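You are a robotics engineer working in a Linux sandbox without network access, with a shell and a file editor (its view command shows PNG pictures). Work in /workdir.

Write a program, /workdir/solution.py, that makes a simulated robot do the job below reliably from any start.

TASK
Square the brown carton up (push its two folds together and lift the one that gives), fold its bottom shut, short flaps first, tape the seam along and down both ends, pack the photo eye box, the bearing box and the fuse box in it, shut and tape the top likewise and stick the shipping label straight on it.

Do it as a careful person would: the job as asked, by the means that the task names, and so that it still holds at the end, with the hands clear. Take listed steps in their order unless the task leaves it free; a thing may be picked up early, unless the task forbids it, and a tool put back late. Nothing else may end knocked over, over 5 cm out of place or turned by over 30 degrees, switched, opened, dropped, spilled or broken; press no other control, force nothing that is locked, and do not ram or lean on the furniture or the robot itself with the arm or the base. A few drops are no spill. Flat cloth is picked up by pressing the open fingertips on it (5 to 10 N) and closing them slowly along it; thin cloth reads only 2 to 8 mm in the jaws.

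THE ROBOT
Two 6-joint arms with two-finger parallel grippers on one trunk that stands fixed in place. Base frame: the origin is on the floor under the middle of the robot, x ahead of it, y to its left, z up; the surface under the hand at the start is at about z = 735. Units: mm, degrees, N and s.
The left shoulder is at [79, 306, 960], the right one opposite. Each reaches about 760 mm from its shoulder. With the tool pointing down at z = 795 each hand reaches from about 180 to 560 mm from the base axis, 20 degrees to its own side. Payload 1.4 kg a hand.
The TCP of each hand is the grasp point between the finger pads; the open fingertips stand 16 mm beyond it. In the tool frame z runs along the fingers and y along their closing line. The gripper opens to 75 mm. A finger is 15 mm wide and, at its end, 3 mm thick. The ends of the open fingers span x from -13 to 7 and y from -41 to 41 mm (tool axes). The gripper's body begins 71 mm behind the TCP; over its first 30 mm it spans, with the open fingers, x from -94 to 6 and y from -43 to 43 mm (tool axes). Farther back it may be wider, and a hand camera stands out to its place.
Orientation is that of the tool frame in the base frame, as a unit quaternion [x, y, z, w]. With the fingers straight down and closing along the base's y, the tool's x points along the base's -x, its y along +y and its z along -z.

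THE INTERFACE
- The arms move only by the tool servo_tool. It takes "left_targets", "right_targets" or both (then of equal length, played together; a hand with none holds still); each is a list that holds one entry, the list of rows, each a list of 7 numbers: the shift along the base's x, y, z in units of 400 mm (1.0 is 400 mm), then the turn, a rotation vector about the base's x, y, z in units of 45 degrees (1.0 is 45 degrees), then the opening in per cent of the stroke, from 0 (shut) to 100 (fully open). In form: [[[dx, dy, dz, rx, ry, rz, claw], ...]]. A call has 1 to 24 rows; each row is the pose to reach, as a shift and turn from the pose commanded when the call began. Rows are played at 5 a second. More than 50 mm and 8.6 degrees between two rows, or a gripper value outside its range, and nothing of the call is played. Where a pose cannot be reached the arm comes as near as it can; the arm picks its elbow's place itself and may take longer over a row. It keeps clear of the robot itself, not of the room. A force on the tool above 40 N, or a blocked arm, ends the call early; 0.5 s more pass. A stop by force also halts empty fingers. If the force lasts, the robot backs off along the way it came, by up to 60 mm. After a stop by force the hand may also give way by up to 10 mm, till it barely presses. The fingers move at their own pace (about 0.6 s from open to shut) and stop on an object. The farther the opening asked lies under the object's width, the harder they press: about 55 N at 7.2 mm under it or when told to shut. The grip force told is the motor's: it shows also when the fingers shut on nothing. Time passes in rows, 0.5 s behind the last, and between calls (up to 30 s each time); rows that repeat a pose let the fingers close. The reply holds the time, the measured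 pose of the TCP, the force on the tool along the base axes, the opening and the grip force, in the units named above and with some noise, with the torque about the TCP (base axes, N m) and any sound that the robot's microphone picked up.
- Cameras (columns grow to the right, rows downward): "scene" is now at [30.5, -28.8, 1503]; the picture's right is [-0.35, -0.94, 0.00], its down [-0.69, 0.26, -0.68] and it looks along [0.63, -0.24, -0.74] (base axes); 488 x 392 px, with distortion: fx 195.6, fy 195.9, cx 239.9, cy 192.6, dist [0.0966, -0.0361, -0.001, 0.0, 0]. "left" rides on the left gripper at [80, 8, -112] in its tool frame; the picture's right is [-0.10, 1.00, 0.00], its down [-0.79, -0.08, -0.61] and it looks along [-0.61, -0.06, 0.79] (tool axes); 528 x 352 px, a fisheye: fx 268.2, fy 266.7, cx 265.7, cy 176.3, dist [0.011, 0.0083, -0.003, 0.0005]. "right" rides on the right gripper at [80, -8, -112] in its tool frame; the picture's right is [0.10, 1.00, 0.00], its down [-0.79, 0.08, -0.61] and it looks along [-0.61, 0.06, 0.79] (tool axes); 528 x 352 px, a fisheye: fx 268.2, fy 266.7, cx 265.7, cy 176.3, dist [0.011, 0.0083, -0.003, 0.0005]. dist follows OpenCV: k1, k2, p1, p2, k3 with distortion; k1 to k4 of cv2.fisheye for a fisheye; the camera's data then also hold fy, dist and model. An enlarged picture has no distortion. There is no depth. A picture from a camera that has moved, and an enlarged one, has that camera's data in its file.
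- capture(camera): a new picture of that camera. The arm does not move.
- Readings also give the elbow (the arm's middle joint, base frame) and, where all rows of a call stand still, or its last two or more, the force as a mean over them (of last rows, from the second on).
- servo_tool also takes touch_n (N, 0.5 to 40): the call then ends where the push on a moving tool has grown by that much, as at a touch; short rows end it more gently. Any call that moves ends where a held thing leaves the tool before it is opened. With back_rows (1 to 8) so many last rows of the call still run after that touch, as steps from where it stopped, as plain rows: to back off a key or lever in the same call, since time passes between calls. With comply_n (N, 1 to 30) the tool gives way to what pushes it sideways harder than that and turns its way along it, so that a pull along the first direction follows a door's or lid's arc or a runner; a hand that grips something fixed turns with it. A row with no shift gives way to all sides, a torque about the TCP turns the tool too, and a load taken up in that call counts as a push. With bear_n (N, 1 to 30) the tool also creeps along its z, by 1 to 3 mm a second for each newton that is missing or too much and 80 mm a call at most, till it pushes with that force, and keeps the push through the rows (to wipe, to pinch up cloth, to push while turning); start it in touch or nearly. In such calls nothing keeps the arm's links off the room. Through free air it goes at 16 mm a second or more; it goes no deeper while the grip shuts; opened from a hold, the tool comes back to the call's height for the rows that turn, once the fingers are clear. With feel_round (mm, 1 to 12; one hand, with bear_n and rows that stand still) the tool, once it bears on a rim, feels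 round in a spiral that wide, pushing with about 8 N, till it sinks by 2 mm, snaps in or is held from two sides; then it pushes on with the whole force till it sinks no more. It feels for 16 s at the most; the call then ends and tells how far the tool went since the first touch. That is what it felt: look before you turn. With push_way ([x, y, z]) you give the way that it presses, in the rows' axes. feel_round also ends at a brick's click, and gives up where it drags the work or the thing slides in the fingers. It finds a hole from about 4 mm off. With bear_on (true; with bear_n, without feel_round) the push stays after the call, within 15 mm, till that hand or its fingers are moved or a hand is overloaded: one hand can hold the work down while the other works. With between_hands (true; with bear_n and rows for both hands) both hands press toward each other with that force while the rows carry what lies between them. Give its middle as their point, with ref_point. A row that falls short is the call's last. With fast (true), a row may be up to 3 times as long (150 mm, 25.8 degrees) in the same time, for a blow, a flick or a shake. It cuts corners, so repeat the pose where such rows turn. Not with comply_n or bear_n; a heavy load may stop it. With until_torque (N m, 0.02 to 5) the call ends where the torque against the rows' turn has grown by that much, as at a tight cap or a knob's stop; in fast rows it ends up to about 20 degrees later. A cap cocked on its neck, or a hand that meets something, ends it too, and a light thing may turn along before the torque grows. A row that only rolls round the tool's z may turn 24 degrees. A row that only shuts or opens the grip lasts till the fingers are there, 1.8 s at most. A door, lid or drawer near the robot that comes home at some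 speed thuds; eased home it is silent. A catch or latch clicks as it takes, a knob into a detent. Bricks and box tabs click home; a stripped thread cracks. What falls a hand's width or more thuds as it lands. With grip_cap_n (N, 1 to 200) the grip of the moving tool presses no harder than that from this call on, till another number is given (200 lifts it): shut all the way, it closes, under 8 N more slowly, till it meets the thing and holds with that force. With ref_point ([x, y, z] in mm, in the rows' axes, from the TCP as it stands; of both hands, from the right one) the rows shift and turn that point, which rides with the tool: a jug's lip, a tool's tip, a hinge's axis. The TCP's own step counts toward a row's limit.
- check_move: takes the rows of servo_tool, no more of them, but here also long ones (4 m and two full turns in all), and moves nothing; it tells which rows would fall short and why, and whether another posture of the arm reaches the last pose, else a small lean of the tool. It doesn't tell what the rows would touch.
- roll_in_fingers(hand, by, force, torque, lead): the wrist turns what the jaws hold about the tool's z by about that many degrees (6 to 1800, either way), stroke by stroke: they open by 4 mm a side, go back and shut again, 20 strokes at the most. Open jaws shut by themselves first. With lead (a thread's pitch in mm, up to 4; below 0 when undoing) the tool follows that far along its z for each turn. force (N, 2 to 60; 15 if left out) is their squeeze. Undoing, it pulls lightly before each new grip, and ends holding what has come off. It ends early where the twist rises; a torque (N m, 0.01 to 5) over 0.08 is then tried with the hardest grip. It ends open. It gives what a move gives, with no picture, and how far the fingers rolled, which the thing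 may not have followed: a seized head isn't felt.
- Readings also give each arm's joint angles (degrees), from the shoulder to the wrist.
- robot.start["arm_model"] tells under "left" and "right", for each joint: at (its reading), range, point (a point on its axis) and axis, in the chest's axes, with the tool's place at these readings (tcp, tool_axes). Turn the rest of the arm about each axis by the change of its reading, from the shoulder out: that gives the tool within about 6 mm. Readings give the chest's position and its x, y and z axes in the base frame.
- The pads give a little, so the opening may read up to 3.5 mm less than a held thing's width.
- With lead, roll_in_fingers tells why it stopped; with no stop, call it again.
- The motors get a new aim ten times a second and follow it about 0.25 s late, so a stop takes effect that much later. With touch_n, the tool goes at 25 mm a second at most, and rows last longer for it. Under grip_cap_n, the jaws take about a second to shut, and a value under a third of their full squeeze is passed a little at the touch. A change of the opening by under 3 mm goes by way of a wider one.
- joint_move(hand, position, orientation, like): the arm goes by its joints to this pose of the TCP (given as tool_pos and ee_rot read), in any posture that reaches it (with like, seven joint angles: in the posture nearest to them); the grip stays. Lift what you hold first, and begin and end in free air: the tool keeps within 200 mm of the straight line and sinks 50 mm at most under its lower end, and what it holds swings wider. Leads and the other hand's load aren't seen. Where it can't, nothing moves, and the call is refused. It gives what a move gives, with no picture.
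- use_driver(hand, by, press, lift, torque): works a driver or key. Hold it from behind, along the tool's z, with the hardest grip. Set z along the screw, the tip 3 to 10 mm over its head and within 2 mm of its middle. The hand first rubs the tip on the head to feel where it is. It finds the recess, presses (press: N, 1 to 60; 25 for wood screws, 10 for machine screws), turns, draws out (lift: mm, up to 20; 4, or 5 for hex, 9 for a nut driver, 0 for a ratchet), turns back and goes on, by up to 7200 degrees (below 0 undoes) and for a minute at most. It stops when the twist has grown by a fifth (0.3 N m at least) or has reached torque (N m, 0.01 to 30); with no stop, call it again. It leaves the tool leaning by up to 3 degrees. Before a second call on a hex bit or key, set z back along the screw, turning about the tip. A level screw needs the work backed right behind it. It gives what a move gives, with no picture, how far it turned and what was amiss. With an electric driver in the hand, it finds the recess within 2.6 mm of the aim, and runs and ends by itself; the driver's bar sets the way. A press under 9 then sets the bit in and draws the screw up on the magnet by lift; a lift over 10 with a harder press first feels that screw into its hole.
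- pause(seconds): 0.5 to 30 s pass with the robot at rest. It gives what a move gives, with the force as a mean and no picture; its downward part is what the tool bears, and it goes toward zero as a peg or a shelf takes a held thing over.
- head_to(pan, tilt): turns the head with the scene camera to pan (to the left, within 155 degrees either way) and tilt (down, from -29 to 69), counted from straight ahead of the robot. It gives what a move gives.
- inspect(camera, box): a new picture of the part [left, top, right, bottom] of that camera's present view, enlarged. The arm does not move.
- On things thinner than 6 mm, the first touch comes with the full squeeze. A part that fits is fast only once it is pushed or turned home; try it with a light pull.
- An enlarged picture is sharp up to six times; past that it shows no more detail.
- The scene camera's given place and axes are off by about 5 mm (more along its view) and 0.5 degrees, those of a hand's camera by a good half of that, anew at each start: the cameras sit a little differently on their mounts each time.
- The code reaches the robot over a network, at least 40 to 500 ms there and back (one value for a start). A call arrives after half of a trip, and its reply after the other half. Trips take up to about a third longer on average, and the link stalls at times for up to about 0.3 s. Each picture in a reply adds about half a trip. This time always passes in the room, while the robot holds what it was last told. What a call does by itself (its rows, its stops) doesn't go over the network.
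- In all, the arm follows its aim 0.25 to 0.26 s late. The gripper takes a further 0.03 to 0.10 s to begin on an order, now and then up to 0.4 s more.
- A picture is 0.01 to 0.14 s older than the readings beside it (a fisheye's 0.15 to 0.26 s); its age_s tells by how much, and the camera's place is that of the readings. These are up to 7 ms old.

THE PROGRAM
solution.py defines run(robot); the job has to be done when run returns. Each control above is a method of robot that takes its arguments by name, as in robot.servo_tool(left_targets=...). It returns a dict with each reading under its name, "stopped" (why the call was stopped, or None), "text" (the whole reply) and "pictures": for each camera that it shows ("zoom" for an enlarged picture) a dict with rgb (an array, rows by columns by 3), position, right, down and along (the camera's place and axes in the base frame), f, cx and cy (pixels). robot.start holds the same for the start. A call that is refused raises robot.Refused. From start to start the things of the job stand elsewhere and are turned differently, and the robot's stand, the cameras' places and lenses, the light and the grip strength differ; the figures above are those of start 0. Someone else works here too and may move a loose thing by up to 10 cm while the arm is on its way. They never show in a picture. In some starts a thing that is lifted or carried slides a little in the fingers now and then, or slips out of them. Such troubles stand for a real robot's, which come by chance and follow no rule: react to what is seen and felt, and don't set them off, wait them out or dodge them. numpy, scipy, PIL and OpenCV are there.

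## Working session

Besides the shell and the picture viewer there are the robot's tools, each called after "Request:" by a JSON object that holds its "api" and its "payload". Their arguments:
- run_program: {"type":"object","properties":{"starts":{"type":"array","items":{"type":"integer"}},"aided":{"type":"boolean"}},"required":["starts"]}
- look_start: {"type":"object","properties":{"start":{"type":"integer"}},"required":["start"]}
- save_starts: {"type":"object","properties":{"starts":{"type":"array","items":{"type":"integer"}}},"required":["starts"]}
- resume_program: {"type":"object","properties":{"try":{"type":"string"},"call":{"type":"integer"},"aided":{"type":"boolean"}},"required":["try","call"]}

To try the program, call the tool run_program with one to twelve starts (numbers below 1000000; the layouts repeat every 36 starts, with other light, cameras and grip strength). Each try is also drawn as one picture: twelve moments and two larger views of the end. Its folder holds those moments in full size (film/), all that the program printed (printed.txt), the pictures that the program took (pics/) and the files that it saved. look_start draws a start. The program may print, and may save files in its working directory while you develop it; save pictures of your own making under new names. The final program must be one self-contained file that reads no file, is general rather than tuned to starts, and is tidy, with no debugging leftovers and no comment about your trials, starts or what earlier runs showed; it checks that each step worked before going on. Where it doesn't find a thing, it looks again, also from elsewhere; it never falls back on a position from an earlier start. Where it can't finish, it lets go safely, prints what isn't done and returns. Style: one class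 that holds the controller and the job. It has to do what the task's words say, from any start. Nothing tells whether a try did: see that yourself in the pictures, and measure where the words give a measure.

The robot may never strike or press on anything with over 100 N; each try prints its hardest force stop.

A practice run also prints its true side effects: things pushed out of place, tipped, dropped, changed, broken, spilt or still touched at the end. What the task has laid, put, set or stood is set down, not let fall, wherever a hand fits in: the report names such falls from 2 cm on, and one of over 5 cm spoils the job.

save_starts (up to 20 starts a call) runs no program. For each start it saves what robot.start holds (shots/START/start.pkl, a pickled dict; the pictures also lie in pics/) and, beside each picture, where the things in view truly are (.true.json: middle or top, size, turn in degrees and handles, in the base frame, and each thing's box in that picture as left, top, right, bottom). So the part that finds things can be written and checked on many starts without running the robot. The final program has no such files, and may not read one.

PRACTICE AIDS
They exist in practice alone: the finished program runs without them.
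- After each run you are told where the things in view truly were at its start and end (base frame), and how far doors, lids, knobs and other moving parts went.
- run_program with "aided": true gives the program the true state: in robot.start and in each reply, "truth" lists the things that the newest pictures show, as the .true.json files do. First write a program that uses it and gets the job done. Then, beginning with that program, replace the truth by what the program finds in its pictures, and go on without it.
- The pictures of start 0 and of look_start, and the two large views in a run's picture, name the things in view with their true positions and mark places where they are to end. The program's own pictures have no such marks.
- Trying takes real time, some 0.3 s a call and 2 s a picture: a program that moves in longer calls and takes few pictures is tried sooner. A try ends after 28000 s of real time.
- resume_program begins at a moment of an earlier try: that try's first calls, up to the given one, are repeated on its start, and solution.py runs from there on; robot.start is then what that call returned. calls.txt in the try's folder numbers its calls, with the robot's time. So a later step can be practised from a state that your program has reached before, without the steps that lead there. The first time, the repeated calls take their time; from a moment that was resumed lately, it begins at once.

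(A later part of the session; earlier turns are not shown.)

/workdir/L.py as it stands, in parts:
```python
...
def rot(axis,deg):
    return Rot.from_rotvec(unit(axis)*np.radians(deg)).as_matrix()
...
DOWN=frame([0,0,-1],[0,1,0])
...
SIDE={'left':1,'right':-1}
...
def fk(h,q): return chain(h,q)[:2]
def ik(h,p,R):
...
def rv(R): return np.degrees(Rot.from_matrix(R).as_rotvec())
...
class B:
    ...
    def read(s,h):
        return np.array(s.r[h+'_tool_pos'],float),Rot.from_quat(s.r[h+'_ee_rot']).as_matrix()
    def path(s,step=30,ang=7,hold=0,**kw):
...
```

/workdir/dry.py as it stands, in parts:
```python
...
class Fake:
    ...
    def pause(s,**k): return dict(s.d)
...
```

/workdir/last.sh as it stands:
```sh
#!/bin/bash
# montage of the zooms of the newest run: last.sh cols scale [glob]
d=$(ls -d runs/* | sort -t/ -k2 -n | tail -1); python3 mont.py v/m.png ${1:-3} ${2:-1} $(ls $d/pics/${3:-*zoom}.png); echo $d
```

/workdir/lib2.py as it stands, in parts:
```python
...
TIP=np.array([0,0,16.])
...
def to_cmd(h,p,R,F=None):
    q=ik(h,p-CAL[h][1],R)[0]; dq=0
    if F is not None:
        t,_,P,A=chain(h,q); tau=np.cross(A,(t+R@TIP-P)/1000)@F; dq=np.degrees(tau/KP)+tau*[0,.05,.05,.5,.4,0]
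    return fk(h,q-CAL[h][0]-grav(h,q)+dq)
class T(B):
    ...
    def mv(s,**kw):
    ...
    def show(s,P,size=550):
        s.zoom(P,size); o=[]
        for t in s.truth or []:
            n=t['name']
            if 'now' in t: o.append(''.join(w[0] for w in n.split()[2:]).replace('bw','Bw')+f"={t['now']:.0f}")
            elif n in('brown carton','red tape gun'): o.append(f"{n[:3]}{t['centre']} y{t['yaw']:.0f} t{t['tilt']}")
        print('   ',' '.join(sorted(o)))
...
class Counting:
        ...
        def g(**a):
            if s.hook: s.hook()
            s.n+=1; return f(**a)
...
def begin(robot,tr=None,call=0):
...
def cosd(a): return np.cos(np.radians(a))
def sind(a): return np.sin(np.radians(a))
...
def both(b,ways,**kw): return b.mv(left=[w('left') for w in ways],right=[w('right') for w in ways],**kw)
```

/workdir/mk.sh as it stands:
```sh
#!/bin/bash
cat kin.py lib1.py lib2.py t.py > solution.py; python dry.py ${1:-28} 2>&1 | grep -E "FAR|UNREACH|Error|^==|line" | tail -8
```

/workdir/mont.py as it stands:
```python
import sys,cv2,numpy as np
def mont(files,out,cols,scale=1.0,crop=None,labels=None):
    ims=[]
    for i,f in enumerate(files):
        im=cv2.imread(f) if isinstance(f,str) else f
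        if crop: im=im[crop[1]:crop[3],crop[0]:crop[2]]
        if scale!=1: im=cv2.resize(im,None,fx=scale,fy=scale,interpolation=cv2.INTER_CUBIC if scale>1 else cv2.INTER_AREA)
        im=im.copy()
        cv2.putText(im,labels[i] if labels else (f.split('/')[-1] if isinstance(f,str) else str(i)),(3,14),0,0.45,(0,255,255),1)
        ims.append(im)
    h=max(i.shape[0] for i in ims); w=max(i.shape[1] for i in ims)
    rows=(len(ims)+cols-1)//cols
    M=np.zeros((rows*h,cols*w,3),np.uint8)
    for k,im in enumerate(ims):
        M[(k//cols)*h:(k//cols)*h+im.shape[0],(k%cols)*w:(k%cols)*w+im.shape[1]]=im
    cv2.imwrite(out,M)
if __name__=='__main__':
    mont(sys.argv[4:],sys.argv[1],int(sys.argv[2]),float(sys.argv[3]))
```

Request:
{"api": "resume_program", "payload": {"try": "018_start28", "call": 32, "aided": true}}

```text
start 28: the program ran to its end; ended at 60 s after 11 calls; force stops 0; side effects: none; picture: runs/019_start28/film.png
truly, at the start (base frame, mm): brown carton middle [411.0, -125.0, 737.0], turned -90.0 degrees; photo eye box middle [493.0, 99.0, 754.0], turned -95.0 degrees; brown carton inside top [366.0, -125.0, 813.0], turned -90.0 degrees; bearing box middle [540.0, 239.0, 750.0], turned 59.0 degrees; fuse box middle [364.0, 247.0, 748.0], turned 115.0 degrees; shipping label middle [586.0, 125.0, 810.0], turned -90.0 degrees; brown carton left bottom flap middle [326.0, -90.0, 743.0], turned to 0.0 degrees (shut 90.0, open 0.0); brown carton front bottom flap middle [322.0, -125.0, 737.0], turned to 0.0 degrees (shut 90.0, open 0.0); brown carton left wall middle [411.0, -90.0, 743.0], turned to 2.0 degrees (shut 90.0, open 0.0); brown carton back bottom flap middle [322.0, -275.0, 746.0], turned to 0.0 degrees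 (shut 90.0, open 0.0); brown carton left top flap middle [496.0, -90.0, 743.0], turned to 0.0 degrees (shut 90.0, open 0.0); brown carton back wall middle [411.0, -275.0, 746.0], turned to 178.0 degrees (shut 90.0, open 0.0); brown carton front top flap middle [500.0, -125.0, 737.0], turned to 0.0 degrees (shut 90.0, open 0.0); brown carton back top flap middle [500.0, -275.0, 746.0], turned to 0.0 degrees (shut 90.0, open 0.0); label feeder middle [612.0, 125.0, 772.0], turned -90.0 degrees
truly, at the end (base frame, mm): brown carton middle [338.0, -117.0, 861.0], turned -91.0 degrees; photo eye box middle [504.0, 191.0, 754.0], turned -104.0 degrees; brown carton inside top [415.0, -118.0, 906.0], turned -91.0 degrees; bearing box middle [546.0, 260.0, 750.0], turned 61.0 degrees; fuse box middle [364.0, 247.0, 748.0], turned 115.0 degrees; shipping label middle [586.0, 125.0, 810.0], turned -90.0 degrees; brown carton right wall middle [412.0, -232.0, 861.0], turned to 88.3 degrees (shut 90.0, open 0.0); brown carton left wall middle [417.0, -9.0, 861.0], turned to 88.3 degrees (shut 90.0, open 0.0); brown carton left bottom flap middle [418.0, -9.0, 946.0], turned to 0.0 degrees (shut 90.0, open 0.0); brown carton right bottom flap middle [412.0, -232.0, 946.0], turned to -0.0 degrees (shut 90.0, open 0.0); brown carton right top flap middle [412.0, -232.0, 777.0], turned to -0.0 degrees (shut 90.0, open 0.0); brown carton left top flap middle [417.0, -9.0, 777.0], turned to 0.0 degrees (shut 90.0, open 0.0); brown carton back wall middle [491.0, -124.0, 861.0], turned to 91.7 degrees (shut 90.0, open 0.0); brown carton back bottom flap middle [491.0, -124.0, 950.0], turned to 0.0 degrees (shut 90.0, open 0.0); brown carton front bottom flap middle [338.0, -117.0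, 950.0], turned to 0.1 degrees (shut 90.0, open 0.0); brown carton back top flap middle [491.0, -124.0, 773.0], turned to 0.0 degrees (shut 90.0, open 0.0)
truly, parts that move: brown carton left bottom flap turns from 90 (shut) to 0 (open) degrees: 0 at the start, 0 to 0 on the way, 0 at the end; brown carton front bottom flap turns from 90 (shut) to 0 (open) degrees: 0 at the start, 0 to 0.1 on the way, 0.1 at the end; brown carton left wall turns from 90 (shut) to 0 (open) degrees: 2 at the start, 2 to 135 on the way, 88.3 at the end; brown carton back bottom flap turns from 90 (shut) to 0 (open) degrees: 0 at the start, 0 to 0 on the way, 0 at the end; brown carton left top flap turns from 90 (shut) to 0 (open) degrees: 0 at the start, 0 to 0 on the way, 0 at the end; brown carton back wall turns from 90 (shut) to 0 (open) degrees: 178 at the start, 45 to 178 on the way, 91.7 at the end; brown carton front top flap turns from 90 (shut) to 0 (open) degrees: 0 at the start, 0 to 1.4 on the way, 1.4 at the end; brown carton back top flap turns from 90 (shut) to 0 (open) degrees: 0 at the start, 0 to 0 on the way, 0 at the end
44s l [420.4  69.8 847.6] e[ 1. -0. -2.] F[ 6.  1. -3.] w0 r [ 410.9 -308.9  868.1] e[-0.  1. -2.] F[ 1. -1. -1.] w0
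49s l [424.1   9.1 816.1] e[1. 0. 3.] F[ 2. -1.  4.] w48 r [ 414.7 -252.1  814.7] e[ 0. -1.  1.] F[-2.  2.  3.] w48
52s l [421.8  -7.9 817.4] e[-1. -2.  4.] F[-1. 10.  1.] w48 r [ 414.9 -236.7  815.1] e[-0. -1.  2.] F[ 0. -6.  1.] w48
    Bw=90 bbf=0 bro[419.0, -121.0, 737.0] y-92 t0 btf=0 fbf=0 lbf=0 ltf=0 lw=90 rbf=-0 red[440.0, -536.0, 764.0] y10 t0 rtf=-0 rw=90
== call 37 
55s l [424.   -9.  890.6] e[ 1. -3.  3.] F[-2.  7. -1.] w48 r [ 416.3 -237.6  889.2] e[ 1. -2.  2.] F[-2. -5. -3.] w48
    Bw=91 bbf=0 bro[366.0, -120.0, 831.0] y-92 t41 btf=0 fbf=0 ftf=0 lbf=0 ltf=0 lw=89 rbf=-0 rtf=-0 rw=89
58s l [425.3  -8.6 873.3] e[ 2. -3.  4.] F[-3.  7. -0.] w48 r [ 416.2 -237.1  870.2] e[ 1. -1.  1.] F[-3. -6. -2.] w48
    Bw=91 bbf=0 bro[340.0, -117.0, 865.0] y-92 t83 btf=0 fbf=0 ftf=0 lbf=0 ltf=0 lw=89 rbf=-0 rtf=-0 rw=89
60s l [423.1  28.4 859.2] e[-1. -1. -2.] F[-3. -0. -0.] w48 r [ 412.6 -269.8  859.4] e[-1.  1. -2.] F[ 0. -0. -1.] w48
    Bw=92 bbf=0 bro[338.0, -117.0, 861.0] y-91 t90 btf=0 fbf=0 lbf=0 ltf=0 lw=88 rbf=-0 rtf=-0 rw=88
== call 43
```

```bash
cd /workdir && ./last.sh 4 0.8
```

```text
runs/019_start28
```

View /workdir/v/m.png

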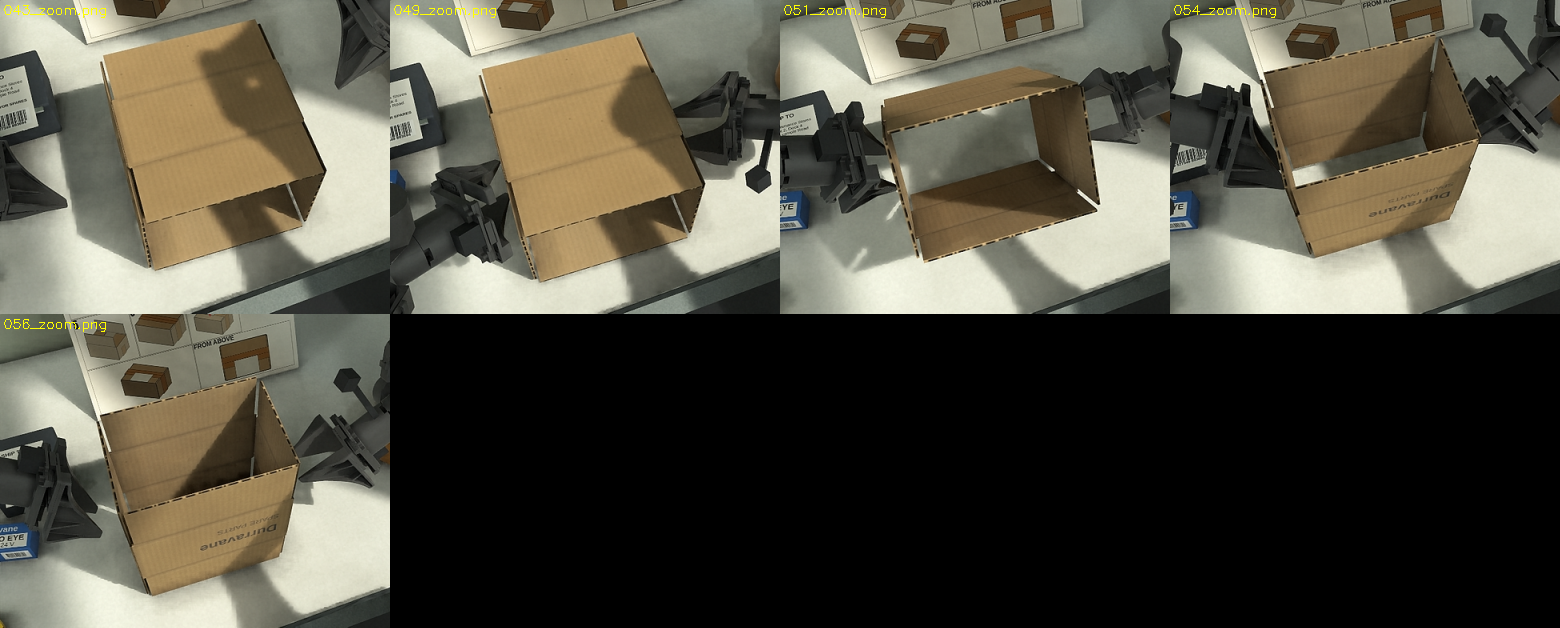

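```bash
cd /workdir
cat > t.py <<'E'
def run(robot):
    b=begin(robot,'019_start28',43)
    C=np.array([414.5,-120.5,908.5]); Rz=rot(Z,-1.3)
    def F(al,off=4,t=38,r=55,f=0):
        def w(h):
            n=-SIDE[h]*Rz@Y; u=Z*cosd(al)+n*sind(al); v=n*cosd(al)-Z*sind(al)
            return (C-n*110+u*r-v*(3.4+off),Rz@rot(X,-SIDE[h]*t)@rot(Z,-SIDE[h]*(75 if h=='left' else 90))@DOWN,0,v*f)
        return w
    b.mv(left=([420,50,900],),right=([412,-290,900],))
    both(b,[F(0,40),F(0,12)],hold=1)
    both(b,[F(a,f=min(1.5,a/30)) for a in range(0,91,15)],hold=2,step=15); b.show(C,400)
    both(b,[F(a,8) for a in range(75,10,-15)],hold=2,step=20); b.show(C,400)
    both(b,[F(a,t=np.interp(a,[90,140],[38,30]),f=1.5) for a in range(30,141,10)],hold=2,step=15); b.show(C,400)
    both(b,[F(a,8,t=35) for a in range(130,50,-15)],hold=2,step=20); b.show(C,400); b.mark()
    b.end()
E
./mk.sh
```

```text
UNREACHABLE right 14 [ 407.8 -299.5  951.4] [ -20.2    8.9  112.8   63.9   46.9 -178.8]
  File "/workdir/dry.py", line 26, in <module>
  File "/workdir/solution.py", line 207, in run
  File "/workdir/solution.py", line 197, in both
  File "/workdir/solution.py", line 161, in mv
  File "/workdir/solution.py", line 98, in path
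    j=int(np.argmin(m)); print('UNREACHABLE',h,j,rows[h][j][0],ik(h,*rows[h][j][:2])[0]); raise RuntimeError('reach')
RuntimeError: reach
```

```bash
cd /workdir && cat >> lib2.py <<'E'
def jv(b,hold=1,**kw):
    """joint-space transit to true tip poses"""
    w={}
    for h,t in kw.items():
        t=t if isinstance(t,list) else [t]; q0=ik(h,*b.cmd[h])[0]; w[h]=[]
        for p,R,*g in t:
            p=np.array(p,float); q1=ik(h,*to_cmd(h,p-R@TIP,R,g[1] if len(g)>1 else None))[0]
            w[h].append((q0,q1,g[0] if g else None)); q0=q1; b.want[h]=(p,R)
    rows={h:[] for h in w}
    for i in range(max(map(len,w.values()))):
        seg={h:w[h][i] if i<len(w[h]) else (w[h][-1][1],w[h][-1][1],None) for h in w}
        n=1
        while True:
            P={h:[fk(h,a+(c-a)*j/n) for j in range(n+1)] for h,(a,c,g) in seg.items()}
            if all(np.linalg.norm(u[0]-v[0])<40 and np.linalg.norm(rv(u[1]@v[1].T))<8.2 for p in P.values() for u,v in zip(p,p[1:])): break
            n+=1+n//8
        for h in w: rows[h]+=[(p,R,seg[h][2]) for p,R in P[h][1:]]
    q=b.quiet; b.quiet=True; b.path(step=45,ang=8.4,hold=hold,**rows); b.quiet=q
E
python - <<'E'
s=open('t.py').read()
s=s.replace("""    b.mv(left=([420,50,900],),right=([412,-290,900],))
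    both(b,[F(0,40),F(0,12)],hold=1)""","""    b.mv(left=([420,70,930],),right=([412,-310,930],))
    jv(b,left=F(0,60)('left'),right=F(0,60)('right'))
    both(b,[F(0,12)],hold=1)""").replace("(75 if h=='left' else 90)","75")
open('t.py','w').write(s)
E
./mk.sh
```

```text
== call 55 
```

Request:
{"api": "resume_program", "payload": {"try": "019_start28", "call": 43, "aided": true}}

```text
start 28: the program ran to its end; ended at 80 s after 12 calls; force stops 0; side effects: none; picture: runs/020_start28/film.png
truly, at the start (base frame, mm): brown carton middle [411.0, -125.0, 737.0], turned -90.0 degrees; photo eye box middle [493.0, 99.0, 754.0], turned -95.0 degrees; brown carton inside top [366.0, -125.0, 813.0], turned -90.0 degrees; bearing box middle [540.0, 239.0, 750.0], turned 59.0 degrees; fuse box middle [364.0, 247.0, 748.0], turned 115.0 degrees; shipping label middle [586.0, 125.0, 810.0], turned -90.0 degrees; brown carton left bottom flap middle [326.0, -90.0, 743.0], turned to 0.0 degrees (shut 90.0, open 0.0); brown carton front bottom flap middle [322.0, -125.0, 737.0], turned to 0.0 degrees (shut 90.0, open 0.0); brown carton left wall middle [411.0, -90.0, 743.0], turned to 2.0 degrees (shut 90.0, open 0.0); brown carton back bottom flap middle [322.0, -275.0, 746.0], turned to 0.0 degrees (shut 90.0, open 0.0); brown carton left top flap middle [496.0, -90.0, 743.0], turned to 0.0 degrees (shut 90.0, open 0.0); brown carton back wall middle [411.0, -275.0, 746.0], turned to 178.0 degrees (shut 90.0, open 0.0); brown carton front top flap middle [500.0, -125.0, 737.0], turned to 0.0 degrees (shut 90.0, open 0.0); brown carton back top flap middle [500.0, -275.0, 746.0], turned to 0.0 degrees (shut 90.0, open 0.0); label feeder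 middle [612.0, 125.0, 772.0], turned -90.0 degrees
truly, at the end (base frame, mm): brown carton middle [339.0, -116.0, 861.0], turned -91.0 degrees; photo eye box middle [504.0, 191.0, 754.0], turned -104.0 degrees; brown carton inside top [415.0, -117.0, 906.0], turned -91.0 degrees; bearing box middle [546.0, 260.0, 750.0], turned 61.0 degrees; fuse box middle [364.0, 247.0, 748.0], turned 115.0 degrees; shipping label middle [586.0, 125.0, 810.0], turned -90.0 degrees; brown carton left bottom flap middle [415.0, -43.0, 925.0], turned to 64.2 degrees (shut 90.0, open 0.0); brown carton right bottom flap middle [415.0, -197.0, 922.0], turned to 68.1 degrees (shut 90.0, open 0.0); brown carton right wall middle [413.0, -232.0, 861.0], turned to 87.5 degrees (shut 90.0, open 0.0); brown carton left wall middle [418.0, -8.0, 861.0], turned to 87.5 degrees (shut 90.0, open 0.0); brown carton front bottom flap middle [339.0, -116.0, 950.0], turned to 0.1 degrees (shut 90.0, open 0.0); brown carton back bottom flap middle [492.0, -125.0, 950.0], turned to 0.0 degrees (shut 90.0, open 0.0); brown carton back wall middle [492.0, -125.0, 861.0], turned to 92.5 degrees (shut 90.0, open 0.0); brown carton right top flap middle [413.0, -232.0, 777.0], turned to -0.0 degrees (shut 90.0, open 0.0); brown carton left top flap middle [418.0, -8.0, 777.0], turned to -0.0 degrees (shut 90.0, open 0.0); brown carton front top flap middle [339.0, -116.0, 773.0], turned to 0.3 degrees (shut 90.0, open 0.0)
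truly, parts that move: brown carton left bottom flap turns from 90 (shut) to 0 (open) degrees: 0 at the start, 0 to 123.3 on the way, 64.2 at the end; brown carton front bottom flap turns from 90 (shut) to 0 (open) degrees: 0 at the start, 0 to 0.1 on the way, 0.1 at the end; brown carton left wall turns from 90 (shut) to 0 (open) degrees: 2 at the start, 2 to 89.5 on the way, 87.5 at the end; brown carton back bottom flap turns from 90 (shut) to 0 (open) degrees: 0 at the start, 0 to 0 on the way, 0 at the end; brown carton left top flap turns from 90 (shut) to 0 (open) degrees: 0 at the start, 0 to 0 on the way, -0 at the end; brown carton back wall turns from 90 (shut) to 0 (open) degrees: 178 at the start, 90.5 to 178 on the way, 92.5 at the end; brown carton front top flap turns from 90 (shut) to 0 (open) degrees: 0 at the start, 0 to 1.4 on the way, 0.3 at the end; brown carton back top flap turns from 90 (shut) to 0 (open) degrees: 0 at the start, 0 to 1.6 on the way, 1.6 at the end
62s l [418.3  70.9 927. ] e[-2.  1. -3.] F[-0. -0. -3.] w48 r [ 416.8 -311.3  922.1] e[ 5. -1. -8.] F[-2.  3. -2.] w48
68s l [417.1   4.3 964.4] e[-0. -1.  1.] F[-2.  2. -0.] w0 r [ 412.7 -247.   961.9] e[ 1. -1. -2.] F[2. 0. 0.] w0
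71s l [416.6 -61.1 924.5] e[1. 4. 9.] F[-1.  3.  4.] w0 r [ 416.6 -183.3  922.3] e[ 3. -8.  6.] F[-0. -1.  5.] w0
    Bw=92 bbf=0 bro[339.0, -116.0, 861.0] y-91 t90 btf=1 fbf=0 lbf=73 ltf=0 lw=88 rbf=77 rtf=-0 rw=88
74s l [416.9 -15.4 962.1] e[ 0. -2. -2.] F[ 2. -2.  1.] w0 r [ 410.  -227.6  965.3] e[-2. -0.  1.] F[-1.  1.  1.] w0
    Bw=92 bbf=0 bro[338.0, -116.0, 861.0] y-91 t90 fbf=0 ftf=1 lbf=36 ltf=-0 lw=88 rbf=39 rtf=-0 rw=88
78s l [418.7 -58.3 880.8] e[ 3. -7. 10.] F[ 1. -2.  2.] w0 r [ 416.1 -184.8  877.3] e[3. 5. 6.] F[-1.  2.  2.] w0
    Bw=92 bbf=0 bro[339.0, -116.0, 861.0] y-91 t90 btf=2 fbf=0 lbf=123 ltf=-0 lw=88 rbf=130 rtf=-0 rw=88
80s l [416.3 -49.2 944. ] e[ 0. -0. -5.] F[ 1. -1. -0.] w0 r [ 411.9 -190.8  945.4] e[-1.  1. -4.] F[-1.  0. -2.] w0
    Bw=92 bbf=0 bro[339.0, -116.0, 861.0] y-91 t90 fbf=0 ftf=0 lbf=64 ltf=-0 lw=88 rbf=68 rtf=-0 rw=88
== call 55
```

```bash
cd /workdir && ./last.sh 5 0.65
```

```text
runs/020_start28
```

View /workdir/v/m.png

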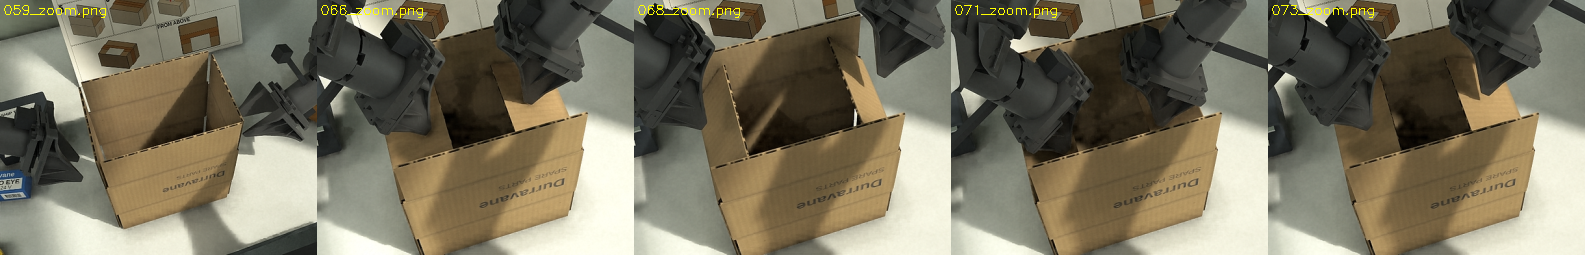

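```bash
cd /workdir
cat > t.py <<'E'
def run(robot):
    b=begin(robot,'020_start28',55)
    C=np.array([415.3,-120.3,908.5]); Rz=rot(Z,-1.3)
    def F(al,off=4,t=38,r=55,f=0):
        def w(h):
            n=-SIDE[h]*Rz@Y; u=Z*cosd(al)+n*sind(al); v=n*cosd(al)-Z*sind(al)
            return (C-n*110+u*r-v*(3.4+off),Rz@rot(X,-SIDE[h]*t)@rot(Z,-SIDE[h]*75)@DOWN,0,v*f)
        return w
    both(b,[F(a,t=np.interp(a,[90,140],[38,30]),f=1.5) for a in range(70,141,10)],hold=2,step=15); b.show(C,400)
    robot2=b.robot; robot2.pause(seconds=15); b.show(C,400)
    both(b,[F(a,8,t=35) for a in range(130,30,-15)],hold=2,step=20); b.show(C,400)
    robot2.pause(seconds=10); b.show(C,400); b.mark()
    R0=rot(Y,-18)@DOWN
    def G(a,z=965,g=40): return (C*[1,1,0]+rot(Z,a-1.3)@[-76.7,0,z],rot(Z,90+a-1.3)@R0,g)
    b.mv(left=([400,120,990],),right=([400,-200,1020],))
    jv(b,left=([300,250,950],DOWN),right=G(0,1010))
    b.mv(right=G(0),hold=1); b.mv(right=G(0,g=0),hold=3,grip_cap_n=25)
    b.mv(right=[G(a,g=0) for a in range(0,-89,-8)],hold=2,step=12); b.show(C,450)
    b.mv(right=G(-88),hold=2);b.mv(right=G(-88,1010),hold=1); b.show(C,450); b.mark()
    b.end()
E
./mk.sh
```

```text
== call 64 
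== call 74 
```

Request:
{"api": "resume_program", "payload": {"try": "020_start28", "call": 55, "aided": true}}

```text
start 28: the program ran to its end; ended at 131 s after 19 calls; force stops 0; side effects: none; picture: runs/021_start28/film.png
truly, at the start (base frame, mm): brown carton middle [411.0, -125.0, 737.0], turned -90.0 degrees; photo eye box middle [493.0, 99.0, 754.0], turned -95.0 degrees; brown carton inside top [366.0, -125.0, 813.0], turned -90.0 degrees; bearing box middle [540.0, 239.0, 750.0], turned 59.0 degrees; fuse box middle [364.0, 247.0, 748.0], turned 115.0 degrees; shipping label middle [586.0, 125.0, 810.0], turned -90.0 degrees; brown carton left bottom flap middle [326.0, -90.0, 743.0], turned to 0.0 degrees (shut 90.0, open 0.0); brown carton front bottom flap middle [322.0, -125.0, 737.0], turned to 0.0 degrees (shut 90.0, open 0.0); brown carton left wall middle [411.0, -90.0, 743.0], turned to 2.0 degrees (shut 90.0, open 0.0); brown carton back bottom flap middle [322.0, -275.0, 746.0], turned to 0.0 degrees (shut 90.0, open 0.0); brown carton left top flap middle [496.0, -90.0, 743.0], turned to 0.0 degrees (shut 90.0, open 0.0); brown carton back wall middle [411.0, -275.0, 746.0], turned to 178.0 degrees (shut 90.0, open 0.0); brown carton front top flap middle [500.0, -125.0, 737.0], turned to 0.0 degrees (shut 90.0, open 0.0); brown carton back top flap middle [500.0, -275.0, 746.0], turned to 0.0 degrees (shut 90.0, open 0.0); label feeder middle [612.0, 125.0, 772.0], turned -90.0 degrees
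truly, at the end (base frame, mm): brown carton middle [416.0, -43.0, 861.0], turned -179.0 degrees; photo eye box middle [504.0, 191.0, 754.0], turned -104.0 degrees; brown carton inside top [418.0, -119.0, 906.0], turned -179.0 degrees; bearing box middle [546.0, 260.0, 750.0], turned 61.0 degrees; fuse box middle [364.0, 247.0, 748.0], turned 115.0 degrees; shipping label middle [586.0, 125.0, 810.0], turned -90.0 degrees; brown carton front bottom flap middle [416.0, -43.0, 950.0], turned to -0.2 degrees (shut 90.0, open 0.0); brown carton left bottom flap middle [490.0, -116.0, 918.0], turned to 74.9 degrees (shut 90.0, open 0.0); brown carton right bottom flap middle [341.0, -123.0, 916.0], turned to 78.8 degrees (shut 90.0, open 0.0); brown carton back bottom flap middle [414.0, -196.0, 950.0], turned to 0.0 degrees (shut 90.0, open 0.0); brown carton right wall middle [303.0, -122.0, 861.0], turned to 87.4 degrees (shut 90.0, open 0.0); brown carton left wall middle [527.0, -117.0, 861.0], turned to 87.4 degrees (shut 90.0, open 0.0); brown carton back wall middle [414.0, -196.0, 861.0], turned to 92.6 degrees (shut 90.0, open 0.0); brown carton front top flap middle [416.0, -43.0, 773.0], turned to 0.3 degrees (shut 90.0, open 0.0); brown carton right top flap middle [303.0, -122.0, 777.0], turned to -0.0 degrees (shut 90.0, open 0.0); brown carton left top flap middle [527.0, -117.0, 777.0], turned to -0.0 degrees (shut 90.0, open 0.0)
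truly, parts that move: brown carton left bottom flap turns from 90 (shut) to 0 (open) degrees: 0 at the start, 0 to 124.6 on the way, 74.9 at the end; brown carton front bottom flap turns from 90 (shut) to 0 (open) degrees: 0 at the start, -0.2 to 0.3 on the way, -0.2 at the end; brown carton left wall turns from 90 (shut) to 0 (open) degrees: 2 at the start, 2 to 88.3 on the way, 87.4 at the end; brown carton back bottom flap turns from 90 (shut) to 0 (open) degrees: 0 at the start, 0 to 0 on the way, 0 at the end; brown carton left top flap turns from 90 (shut) to 0 (open) degrees: 0 at the start, 0 to 0 on the way, -0 at the end; brown carton back wall turns from 90 (shut) to 0 (open) degrees: 178 at the start, 91.7 to 178 on the way, 92.6 at the end; brown carton front top flap turns from 90 (shut) to 0 (open) degrees: 0 at the start, 0 to 1.4 on the way, 0.3 at the end; brown carton back top flap turns from 90 (shut) to 0 (open) degrees: 0 at the start, 0 to 1.6 on the way, 1.2 at the end
83s l [419.5 -56.7 881.7] e[ 3. -5. 11.] F[ 0. -1.  2.] w0 r [ 416.2 -184.9  876.3] e[2. 4. 5.] F[-1.  2.  2.] w0
    Bw=92 bbf=0 bro[339.0, -116.0, 861.0] y-91 t90 btf=1 fbf=0 lbf=124 ltf=-0 lw=88 rbf=130 rtf=-0 rw=88
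    Bw=92 bbf=0 bro[339.0, -116.0, 861.0] y-91 t90 btf=1 fbf=0 lbf=125 ltf=-0 lw=88 rbf=131 rtf=-0 rw=88
101s l [418.3 -38.1 954.7] e[ 1. -1. -3.] F[ 1. -1.  0.] w0 r [ 412.  -203.6  955.7] e[-1.  0. -2.] F[-4.  0. -3.] w0
    Bw=93 bbf=0 bro[338.0, -115.0, 861.0] y-91 t90 fbf=0 ftf=0 lbf=75 ltf=-0 lw=87 rbf=79 rtf=-0 rw=87
    Bw=93 bbf=0 bro[338.0, -115.0, 861.0] y-91 t90 fbf=0 ftf=0 lbf=75 ltf=-0 lw=87 rbf=79 rtf=-0 rw=87
== call 64 
114s l [401.2 120.6 989.2] e[ 1.  1. -1.] F[ 3. -1.  1.] w0 r [ 399.6 -201.2 1018.1] e[-0. -1. -2.] F[-5.  0. -4.] w0
118s r [ 338.4 -119.6  964.2] e[-0. -1. -1.] F[1. 1. 1.] w30
122s r [ 337.7 -120.2  964.9] e[-1. -2. -0.] F[-1. -1.  0.] w3
128s r [411.8 -44.1 965.2] e[-3. -0.  0.] F[-1. -1.  1.] w3
    Bw=93 bbf=0 bro[416.0, -43.0, 861.0] y-179 t90 fbf=-0 ftf=0 lbf=75 ltf=-0 lw=87 rbf=79 rtf=-0 rw=87
129s r [412.6 -43.9 965.9] e[-2. -0.  1.] F[-0. -1. -1.] w30
131s r [ 414.7  -42.1 1011.8] e[0. 1. 2.] F[2. 1. 2.] w30
    Bw=93 bbf=0 bro[416.0, -43.0, 861.0] y-179 t90 fbf=-0 ftf=0 lbf=75 ltf=-0 lw=87 rbf=79 rtf=-0 rw=87
== call 74
```

```bash
cd /workdir && ./last.sh 4 0.65
```

```text
runs/021_start28
```

View /workdir/v/m.png

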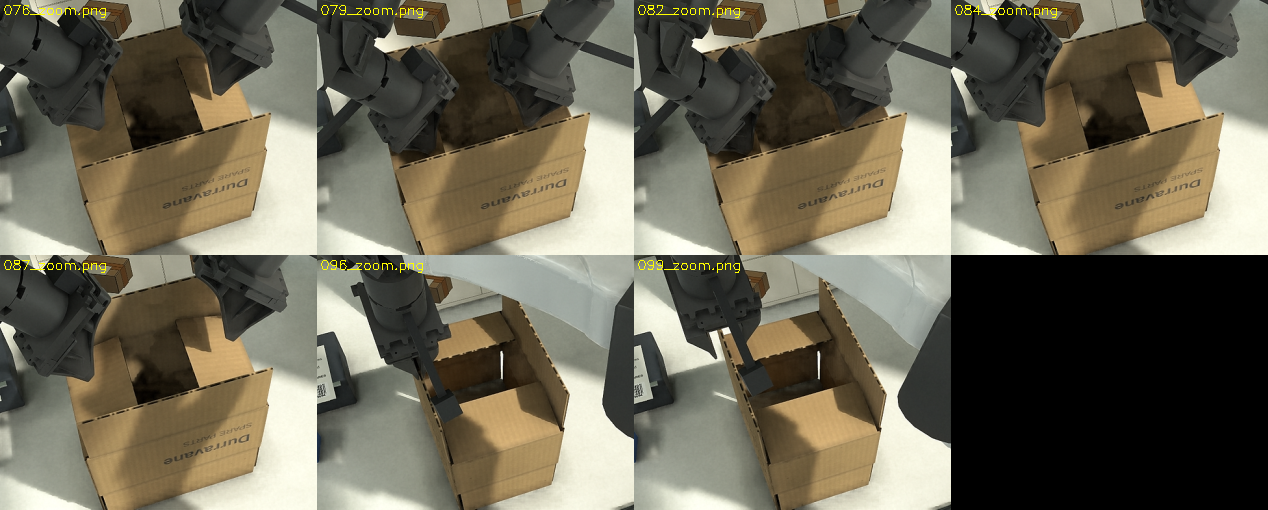

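```bash
cd /workdir
cat > t.py <<'E'
def run(robot):
    b=begin(robot,'021_start28',74)
    C=np.array([415,-119.5,912]); Rz=rot(Z,1)
    def F(al,off=4,t=38,r=55,f=0):
        def w(h):
            n=-SIDE[h]*Rz@Y; u=Z*cosd(al)+n*sind(al); v=n*cosd(al)-Z*sind(al)
            return (C-n*75+u*r-v*(3.4+off),Rz@rot(X,-SIDE[h]*t)@DOWN,0,v*f)
        return w
    b.mv(right=([400,-250,1015],),grip_cap_n=200)
    jv(b,left=F(0,50)('left'),right=F(0,50)('right'))
    both(b,[F(0,10)],hold=1)
    both(b,[F(a,f=min(2,a/20)) for a in range(0,31,10)],hold=2,step=10); b.show(C,400); b.mark()
    both(b,[F(a,f=4) for a in range(40,61,10)],hold=2,step=10); b.show(C,400)
    both(b,[F(a,f=5,r=50) for a in range(70,91,10)],hold=2,step=10); b.show(C,400)
    b.robot.pause(seconds=8); b.mark()
    both(b,[F(a,8) for a in range(75,10,-15)],hold=2,step=20); b.show(C,400); b.mark()
    b.end()
E
./mk.sh
```

```text
== call 80 
== call 85 
== call 87 
```

Request:
{"api": "resume_program", "payload": {"try": "021_start28", "call": 74, "aided": true}}

```text
start 28: the program ran to its end; ended at 155 s after 13 calls; force stops 0; side effects: spares carton back is still touched; spares carton back bottom is still touched; spares carton front bottom is still touched; picture: runs/022_start28/film.png
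truly, at the start (base frame, mm): brown carton middle [411.0, -125.0, 737.0], turned -90.0 degrees; photo eye box middle [493.0, 99.0, 754.0], turned -95.0 degrees; brown carton inside top [366.0, -125.0, 813.0], turned -90.0 degrees; bearing box middle [540.0, 239.0, 750.0], turned 59.0 degrees; fuse box middle [364.0, 247.0, 748.0], turned 115.0 degrees; shipping label middle [586.0, 125.0, 810.0], turned -90.0 degrees; brown carton left bottom flap middle [326.0, -90.0, 743.0], turned to 0.0 degrees (shut 90.0, open 0.0); brown carton front bottom flap middle [322.0, -125.0, 737.0], turned to 0.0 degrees (shut 90.0, open 0.0); brown carton left wall middle [411.0, -90.0, 743.0], turned to 2.0 degrees (shut 90.0, open 0.0); brown carton back bottom flap middle [322.0, -275.0, 746.0], turned to 0.0 degrees (shut 90.0, open 0.0); brown carton left top flap middle [496.0, -90.0, 743.0], turned to 0.0 degrees (shut 90.0, open 0.0); brown carton back wall middle [411.0, -275.0, 746.0], turned to 178.0 degrees (shut 90.0, open 0.0); brown carton front top flap middle [500.0, -125.0, 737.0], turned to 0.0 degrees (shut 90.0, open 0.0); brown carton back top flap middle [500.0, -275.0, 746.0], turned to 0.0 degrees (shut 90.0, open 0.0); label feeder middle [612.0, 125.0, 772.0], turned -90.0 degrees
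truly, at the end (base frame, mm): brown carton middle [409.0, -59.0, 880.0], turned -178.0 degrees; photo eye box middle [504.0, 191.0, 754.0], turned -104.0 degrees; brown carton inside top [411.0, -124.0, 939.0], turned -178.0 degrees; bearing box middle [546.0, 260.0, 750.0], turned 61.0 degrees; fuse box middle [364.0, 247.0, 748.0], turned 115.0 degrees; shipping label middle [586.0, 125.0, 810.0], turned -90.0 degrees; brown carton front bottom flap middle [407.0, -42.0, 967.0], turned to 3.0 degrees (shut 90.0, open 0.0); brown carton back bottom flap middle [412.0, -189.0, 999.0], turned to 1.6 degrees (shut 90.0, open 0.0); brown carton back wall middle [414.0, -209.0, 912.0], turned to 90.1 degrees (shut 90.0, open 0.0); brown carton left bottom flap middle [485.0, -119.0, 953.0], turned to 74.9 degrees (shut 90.0, open 0.0); brown carton right bottom flap middle [336.0, -125.0, 947.0], turned to 78.7 degrees (shut 90.0, open 0.0); brown carton back top flap middle [417.0, -227.0, 825.0], turned to 1.2 degrees (shut 90.0, open 0.0); brown carton left wall middle [523.0, -130.0, 898.0], turned to 89.9 degrees (shut 90.0, open 0.0); brown carton right wall middle [300.0, -138.0, 894.0], turned to 89.9 degrees (shut 90.0, open 0.0); brown carton front top flap middle [412.0, -77.0, 793.0], turned to -1.1 degrees (shut 90.0, open 0.0); brown carton left top flap middle [526.0, -148.0, 815.0], turned to -0.0 degrees (shut 90.0, open 0.0)
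truly, parts that move: brown carton left bottom flap turns from 90 (shut) to 0 (open) degrees: 0 at the start, 0 to 124.6 on the way, 74.9 at the end; brown carton front bottom flap turns from 90 (shut) to 0 (open) degrees: 0 at the start, -0.2 to 13.6 on the way, 3 at the end; brown carton left wall turns from 90 (shut) to 0 (open) degrees: 2 at the start, 2 to 90.3 on the way, 89.9 at the end; brown carton back bottom flap turns from 90 (shut) to 0 (open) degrees: 0 at the start, 0 to 10.4 on the way, 1.6 at the end; brown carton left top flap turns from 90 (shut) to 0 (open) degrees: 0 at the start, 0 to 0 on the way, -0 at the end; brown carton back wall turns from 90 (shut) to 0 (open) degrees: 178 at the start, 89.7 to 178 on the way, 90.1 at the end; brown carton front top flap turns from 90 (shut) to 0 (open) degrees: 0 at the start, -2.1 to 0.5 on the way, -1.1 at the end; brown carton back top flap turns from 90 (shut) to 0 (open) degrees: 0 at the start, 0 to 3.8 on the way, 1.2 at the end
133s r [ 401.2 -251.1 1014.3] e[ 1. -1. -1.] F[6. 1. 4.] w30
136s l [413.1 -31.7 969.9] e[-0. -1.  3.] F[-2.  1. -2.] w0 r [ 416.2 -207.7  965.5] e[-0.  0. -2.] F[3. 0. 0.] w0
139s l [418. -52. 962.] e[ 4. 14. -1.] F[-2.  6.  1.] w0 r [ 418.  -186.8  958. ] e[  2. -13.  -5.] F[ 3. -6.  2.] w0
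    Bw=90 bbf=10 bro[415.0, -42.0, 861.0] y-180 t90 btf=1 fbf=10 ftf=0 lbf=75 ltf=-0 lw=90 rbf=79 rw=90
== call 80 
141s l [417.1 -55.5 959.5] e[ 3. 33. 14.] F[-3. 14. 11.] w0 r [ 419.6 -189.8  928.8] e[  4. -39. -17.] F[ -0. -12.   3.] w0
    Bw=90 bbf=9 bro[415.0, -42.0, 861.0] y-180 t90 btf=1 fbf=13 ftf=0 lbf=76 ltf=-0 lw=90 rbf=79 rw=90
143s l [418.3 -55.8 941.6] e[ 4. 39. 22.] F[-1. 14. 16.] w0 r [ 421.  -196.   910.1] e[  6. -52.  -9.] F[  4. -14.  12.] w0
    Bw=90 bbf=2 bro[415.0, -46.0, 861.0] y-180 t90 btf=4 fbf=13 ftf=-2 lbf=76 ltf=-0 lw=90 rbf=79 rw=90
== call 85 
155s l [411.3 -40.9 962. ] e[-2.  7. -6.] F[ 3. -0.  1.] w0 r [ 416.2 -199.3  962.3] e[-0. -8. -6.] F[-2. -0. -1.] w0
    Bw=90 bbf=2 bro[409.0, -59.0, 880.0] y-178 t78 btf=1 fbf=3 ftf=-1 lbf=75 ltf=-0 lw=90 rbf=79 rw=90
== call 87
```

```bash
cd /workdir && ./last.sh 5 0.65
```

```text
runs/022_start28
```

View /workdir/v/m.png

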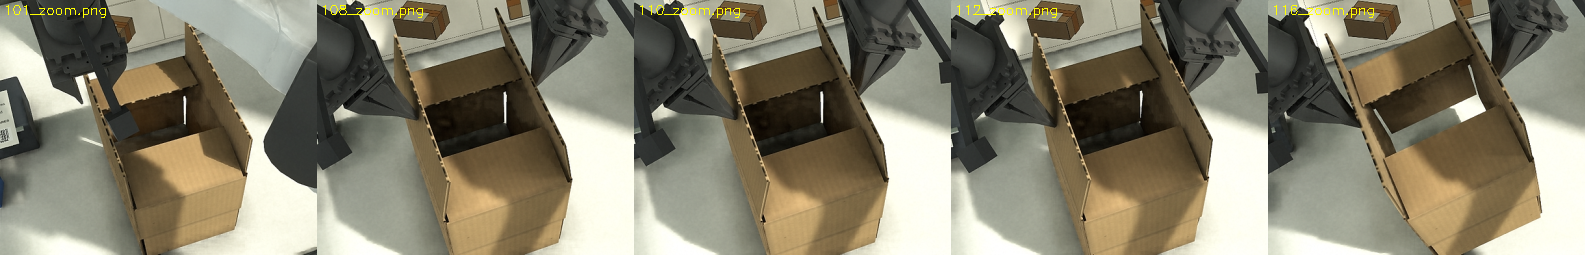

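```bash
cd /workdir
cat >> lib2.py <<'E'
def crease(C,yaw,al,slack=0,back=0):
    def w(h):
        Rz=rot(Z,yaw); n=-SIDE[h]*Rz@Y; u=Z*cosd(al)+n*sind(al); v=n*cosd(al)-Z*sind(al)
        t=np.interp(al,[0,90,140],[28,22,16]); r=np.interp(al,[0,60,110,155],[56,52,50,45])
        P=C-n*110+u*r-v*(4.9+back)-Rz@X*35
        inward=(P-C)@n+110
        gap=np.interp(al,[0,110,140,150],[75,75,(inward+3.4-1.5+8)/cosd(t),(inward+3.4-1.5)/cosd(t)])+slack; gap=min(gap,75)
        R=Rz@rot(X,-SIDE[h]*t)@rot(Y,-8)@DOWN
        f=np.interp(al,[0,60,140,150],[0,3.5,4,0])*(back==0)
        return (P+SIDE[h]*R[:,1]*(gap/2+1.5),R,gap/.75,v*f)
    return w
E
cat > t.py <<'E'
def run(robot):
    b=begin(robot,'019_start28',43)
    C=np.array([414.5,-120.5,908.5]); F=lambda *a,**k:crease(C,-1.3,*a,**k)
    b.mv(left=([420,70,930],),right=([412,-310,930],))
    jv(b,left=F(0,back=40)('left'),right=F(0,back=40)('right'))
    both(b,[F(0,back=8)],hold=1)
    both(b,[F(a) for a in range(0,111,10)],hold=1,step=15); b.show(C,400)
    both(b,[F(a) for a in (120,130,140,148,155)],hold=15,step=15); b.show(C,400)
    both(b,[F(a,back=5,slack=10) for a in (140,125,110,90,70,50)],hold=2,step=20); b.show(C,400); b.mark()
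    b.end()
E
./mk.sh
```

```text
== call 53 
```

Request:
{"api": "resume_program", "payload": {"try": "019_start28", "call": 43, "aided": true}}

```text
start 28: the program ran to its end; ended at 76 s after 10 calls; force stops 0; side effects: none; picture: runs/023_start28/film.png
truly, at the start (base frame, mm): brown carton middle [411.0, -125.0, 737.0], turned -90.0 degrees; photo eye box middle [493.0, 99.0, 754.0], turned -95.0 degrees; brown carton inside top [366.0, -125.0, 813.0], turned -90.0 degrees; bearing box middle [540.0, 239.0, 750.0], turned 59.0 degrees; fuse box middle [364.0, 247.0, 748.0], turned 115.0 degrees; shipping label middle [586.0, 125.0, 810.0], turned -90.0 degrees; brown carton left bottom flap middle [326.0, -90.0, 743.0], turned to 0.0 degrees (shut 90.0, open 0.0); brown carton front bottom flap middle [322.0, -125.0, 737.0], turned to 0.0 degrees (shut 90.0, open 0.0); brown carton left wall middle [411.0, -90.0, 743.0], turned to 2.0 degrees (shut 90.0, open 0.0); brown carton back bottom flap middle [322.0, -275.0, 746.0], turned to 0.0 degrees (shut 90.0, open 0.0); brown carton left top flap middle [496.0, -90.0, 743.0], turned to 0.0 degrees (shut 90.0, open 0.0); brown carton back wall middle [411.0, -275.0, 746.0], turned to 178.0 degrees (shut 90.0, open 0.0); brown carton front top flap middle [500.0, -125.0, 737.0], turned to 0.0 degrees (shut 90.0, open 0.0); brown carton back top flap middle [500.0, -275.0, 746.0], turned to 0.0 degrees (shut 90.0, open 0.0); label feeder middle [612.0, 125.0, 772.0], turned -90.0 degrees
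truly, at the end (base frame, mm): brown carton middle [338.0, -117.0, 861.0], turned -92.0 degrees; photo eye box middle [504.0, 191.0, 754.0], turned -104.0 degrees; brown carton inside top [415.0, -119.0, 906.0], turned -92.0 degrees; bearing box middle [546.0, 260.0, 750.0], turned 61.0 degrees; fuse box middle [364.0, 247.0, 748.0], turned 115.0 degrees; shipping label middle [586.0, 125.0, 810.0], turned -90.0 degrees; brown carton right bottom flap middle [414.0, -196.0, 913.0], turned to 83.5 degrees (shut 90.0, open 0.0); brown carton left bottom flap middle [416.0, -48.0, 912.0], turned to 83.7 degrees (shut 90.0, open 0.0); brown carton right wall middle [412.0, -234.0, 861.0], turned to 87.9 degrees (shut 90.0, open 0.0); brown carton left wall middle [419.0, -10.0, 861.0], turned to 87.9 degrees (shut 90.0, open 0.0); brown carton front bottom flap middle [338.0, -117.0, 950.0], turned to 0.1 degrees (shut 90.0, open 0.0); brown carton back bottom flap middle [492.0, -127.0, 950.0], turned to 0.0 degrees (shut 90.0, open 0.0); brown carton right top flap middle [412.0, -234.0, 777.0], turned to -0.0 degrees (shut 90.0, open 0.0); brown carton left top flap middle [419.0, -10.0, 777.0], turned to -0.0 degrees (shut 90.0, open 0.0); brown carton back wall middle [492.0, -127.0, 861.0], turned to 92.1 degrees (shut 90.0, open 0.0); brown carton front top flap middle [339.0, -117.0, 773.0], turned to 0.6 degrees (shut 90.0, open 0.0)
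truly, parts that move: brown carton left bottom flap turns from 90 (shut) to 0 (open) degrees: 0 at the start, 0 to 144 on the way, 83.7 at the end; brown carton front bottom flap turns from 90 (shut) to 0 (open) degrees: 0 at the start, 0 to 0.1 on the way, 0.1 at the end; brown carton left wall turns from 90 (shut) to 0 (open) degrees: 2 at the start, 2 to 88.4 on the way, 87.9 at the end; brown carton back bottom flap turns from 90 (shut) to 0 (open) degrees: 0 at the start, 0 to 0 on the way, 0 at the end; brown carton left top flap turns from 90 (shut) to 0 (open) degrees: 0 at the start, 0 to 0 on the way, -0 at the end; brown carton back wall turns from 90 (shut) to 0 (open) degrees: 178 at the start, 91.6 to 178 on the way, 92.1 at the end; brown carton front top flap turns from 90 (shut) to 0 (open) degrees: 0 at the start, 0 to 1.4 on the way, 0.6 at the end; brown carton back top flap turns from 90 (shut) to 0 (open) degrees: 0 at the start, 0 to 0 on the way, 0 at the end
62s l [418.7  70.4 927. ] e[-1.  0. -3.] F[ 4. -0. -2.] w48 r [ 415.8 -310.2  922.6] e[ 4. -0. -7.] F[-3.  2. -3.] w48
66s l [382.5  37.6 947.4] e[-1. -0.  1.] F[-2.  1. -0.] w75 r [ 376.4 -277.5  945.4] e[ 0. -0. -1.] F[2. 0. 0.] w75
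70s l [380.8 -24.8 885.4] e[-1. -3.  2.] F[ 1. -2.  4.] w75 r [ 381.7 -216.1  885.9] e[4. 2. 3.] F[0. 0. 4.] w75
    Bw=92 bbf=0 bro[339.0, -117.0, 861.0] y-91 t90 fbf=0 ftf=0 lbf=99 ltf=-0 lw=88 rbf=102 rtf=-0 rw=88
STOP stopped in row 19 (left hand): the held thing left the tool; the commanded pose is now the measured one
74s l [381.5 -18.3 870.6] e[-0.  1.  5.] F[-2. -0. -1.] w30 r [ 380.  -219.3  872.3] e[3. 1. 7.] F[-0.  0.  0.] w27
    Bw=92 bbf=0 bro[339.0, -117.0, 861.0] y-92 t90 fbf=0 ftf=1 lbf=142 ltf=-0 lw=88 rbf=146 rtf=-0 rw=88
76s l [382.7  -9.1 929.3] e[ 1. -1. -4.] F[ 1. -0.  0.] w75 r [ 375.4 -231.1  930.4] e[-2.  0. -3.] F[ 1.  0. -0.] w75
    Bw=92 bbf=0 bro[338.0, -117.0, 861.0] y-92 t90 fbf=0 ftf=1 lbf=84 ltf=-0 lw=88 rbf=84 rtf=-0 rw=88
== call 53
```

```bash
cd /workdir && ./last.sh 4 0.8
```

```text
runs/023_start28
```

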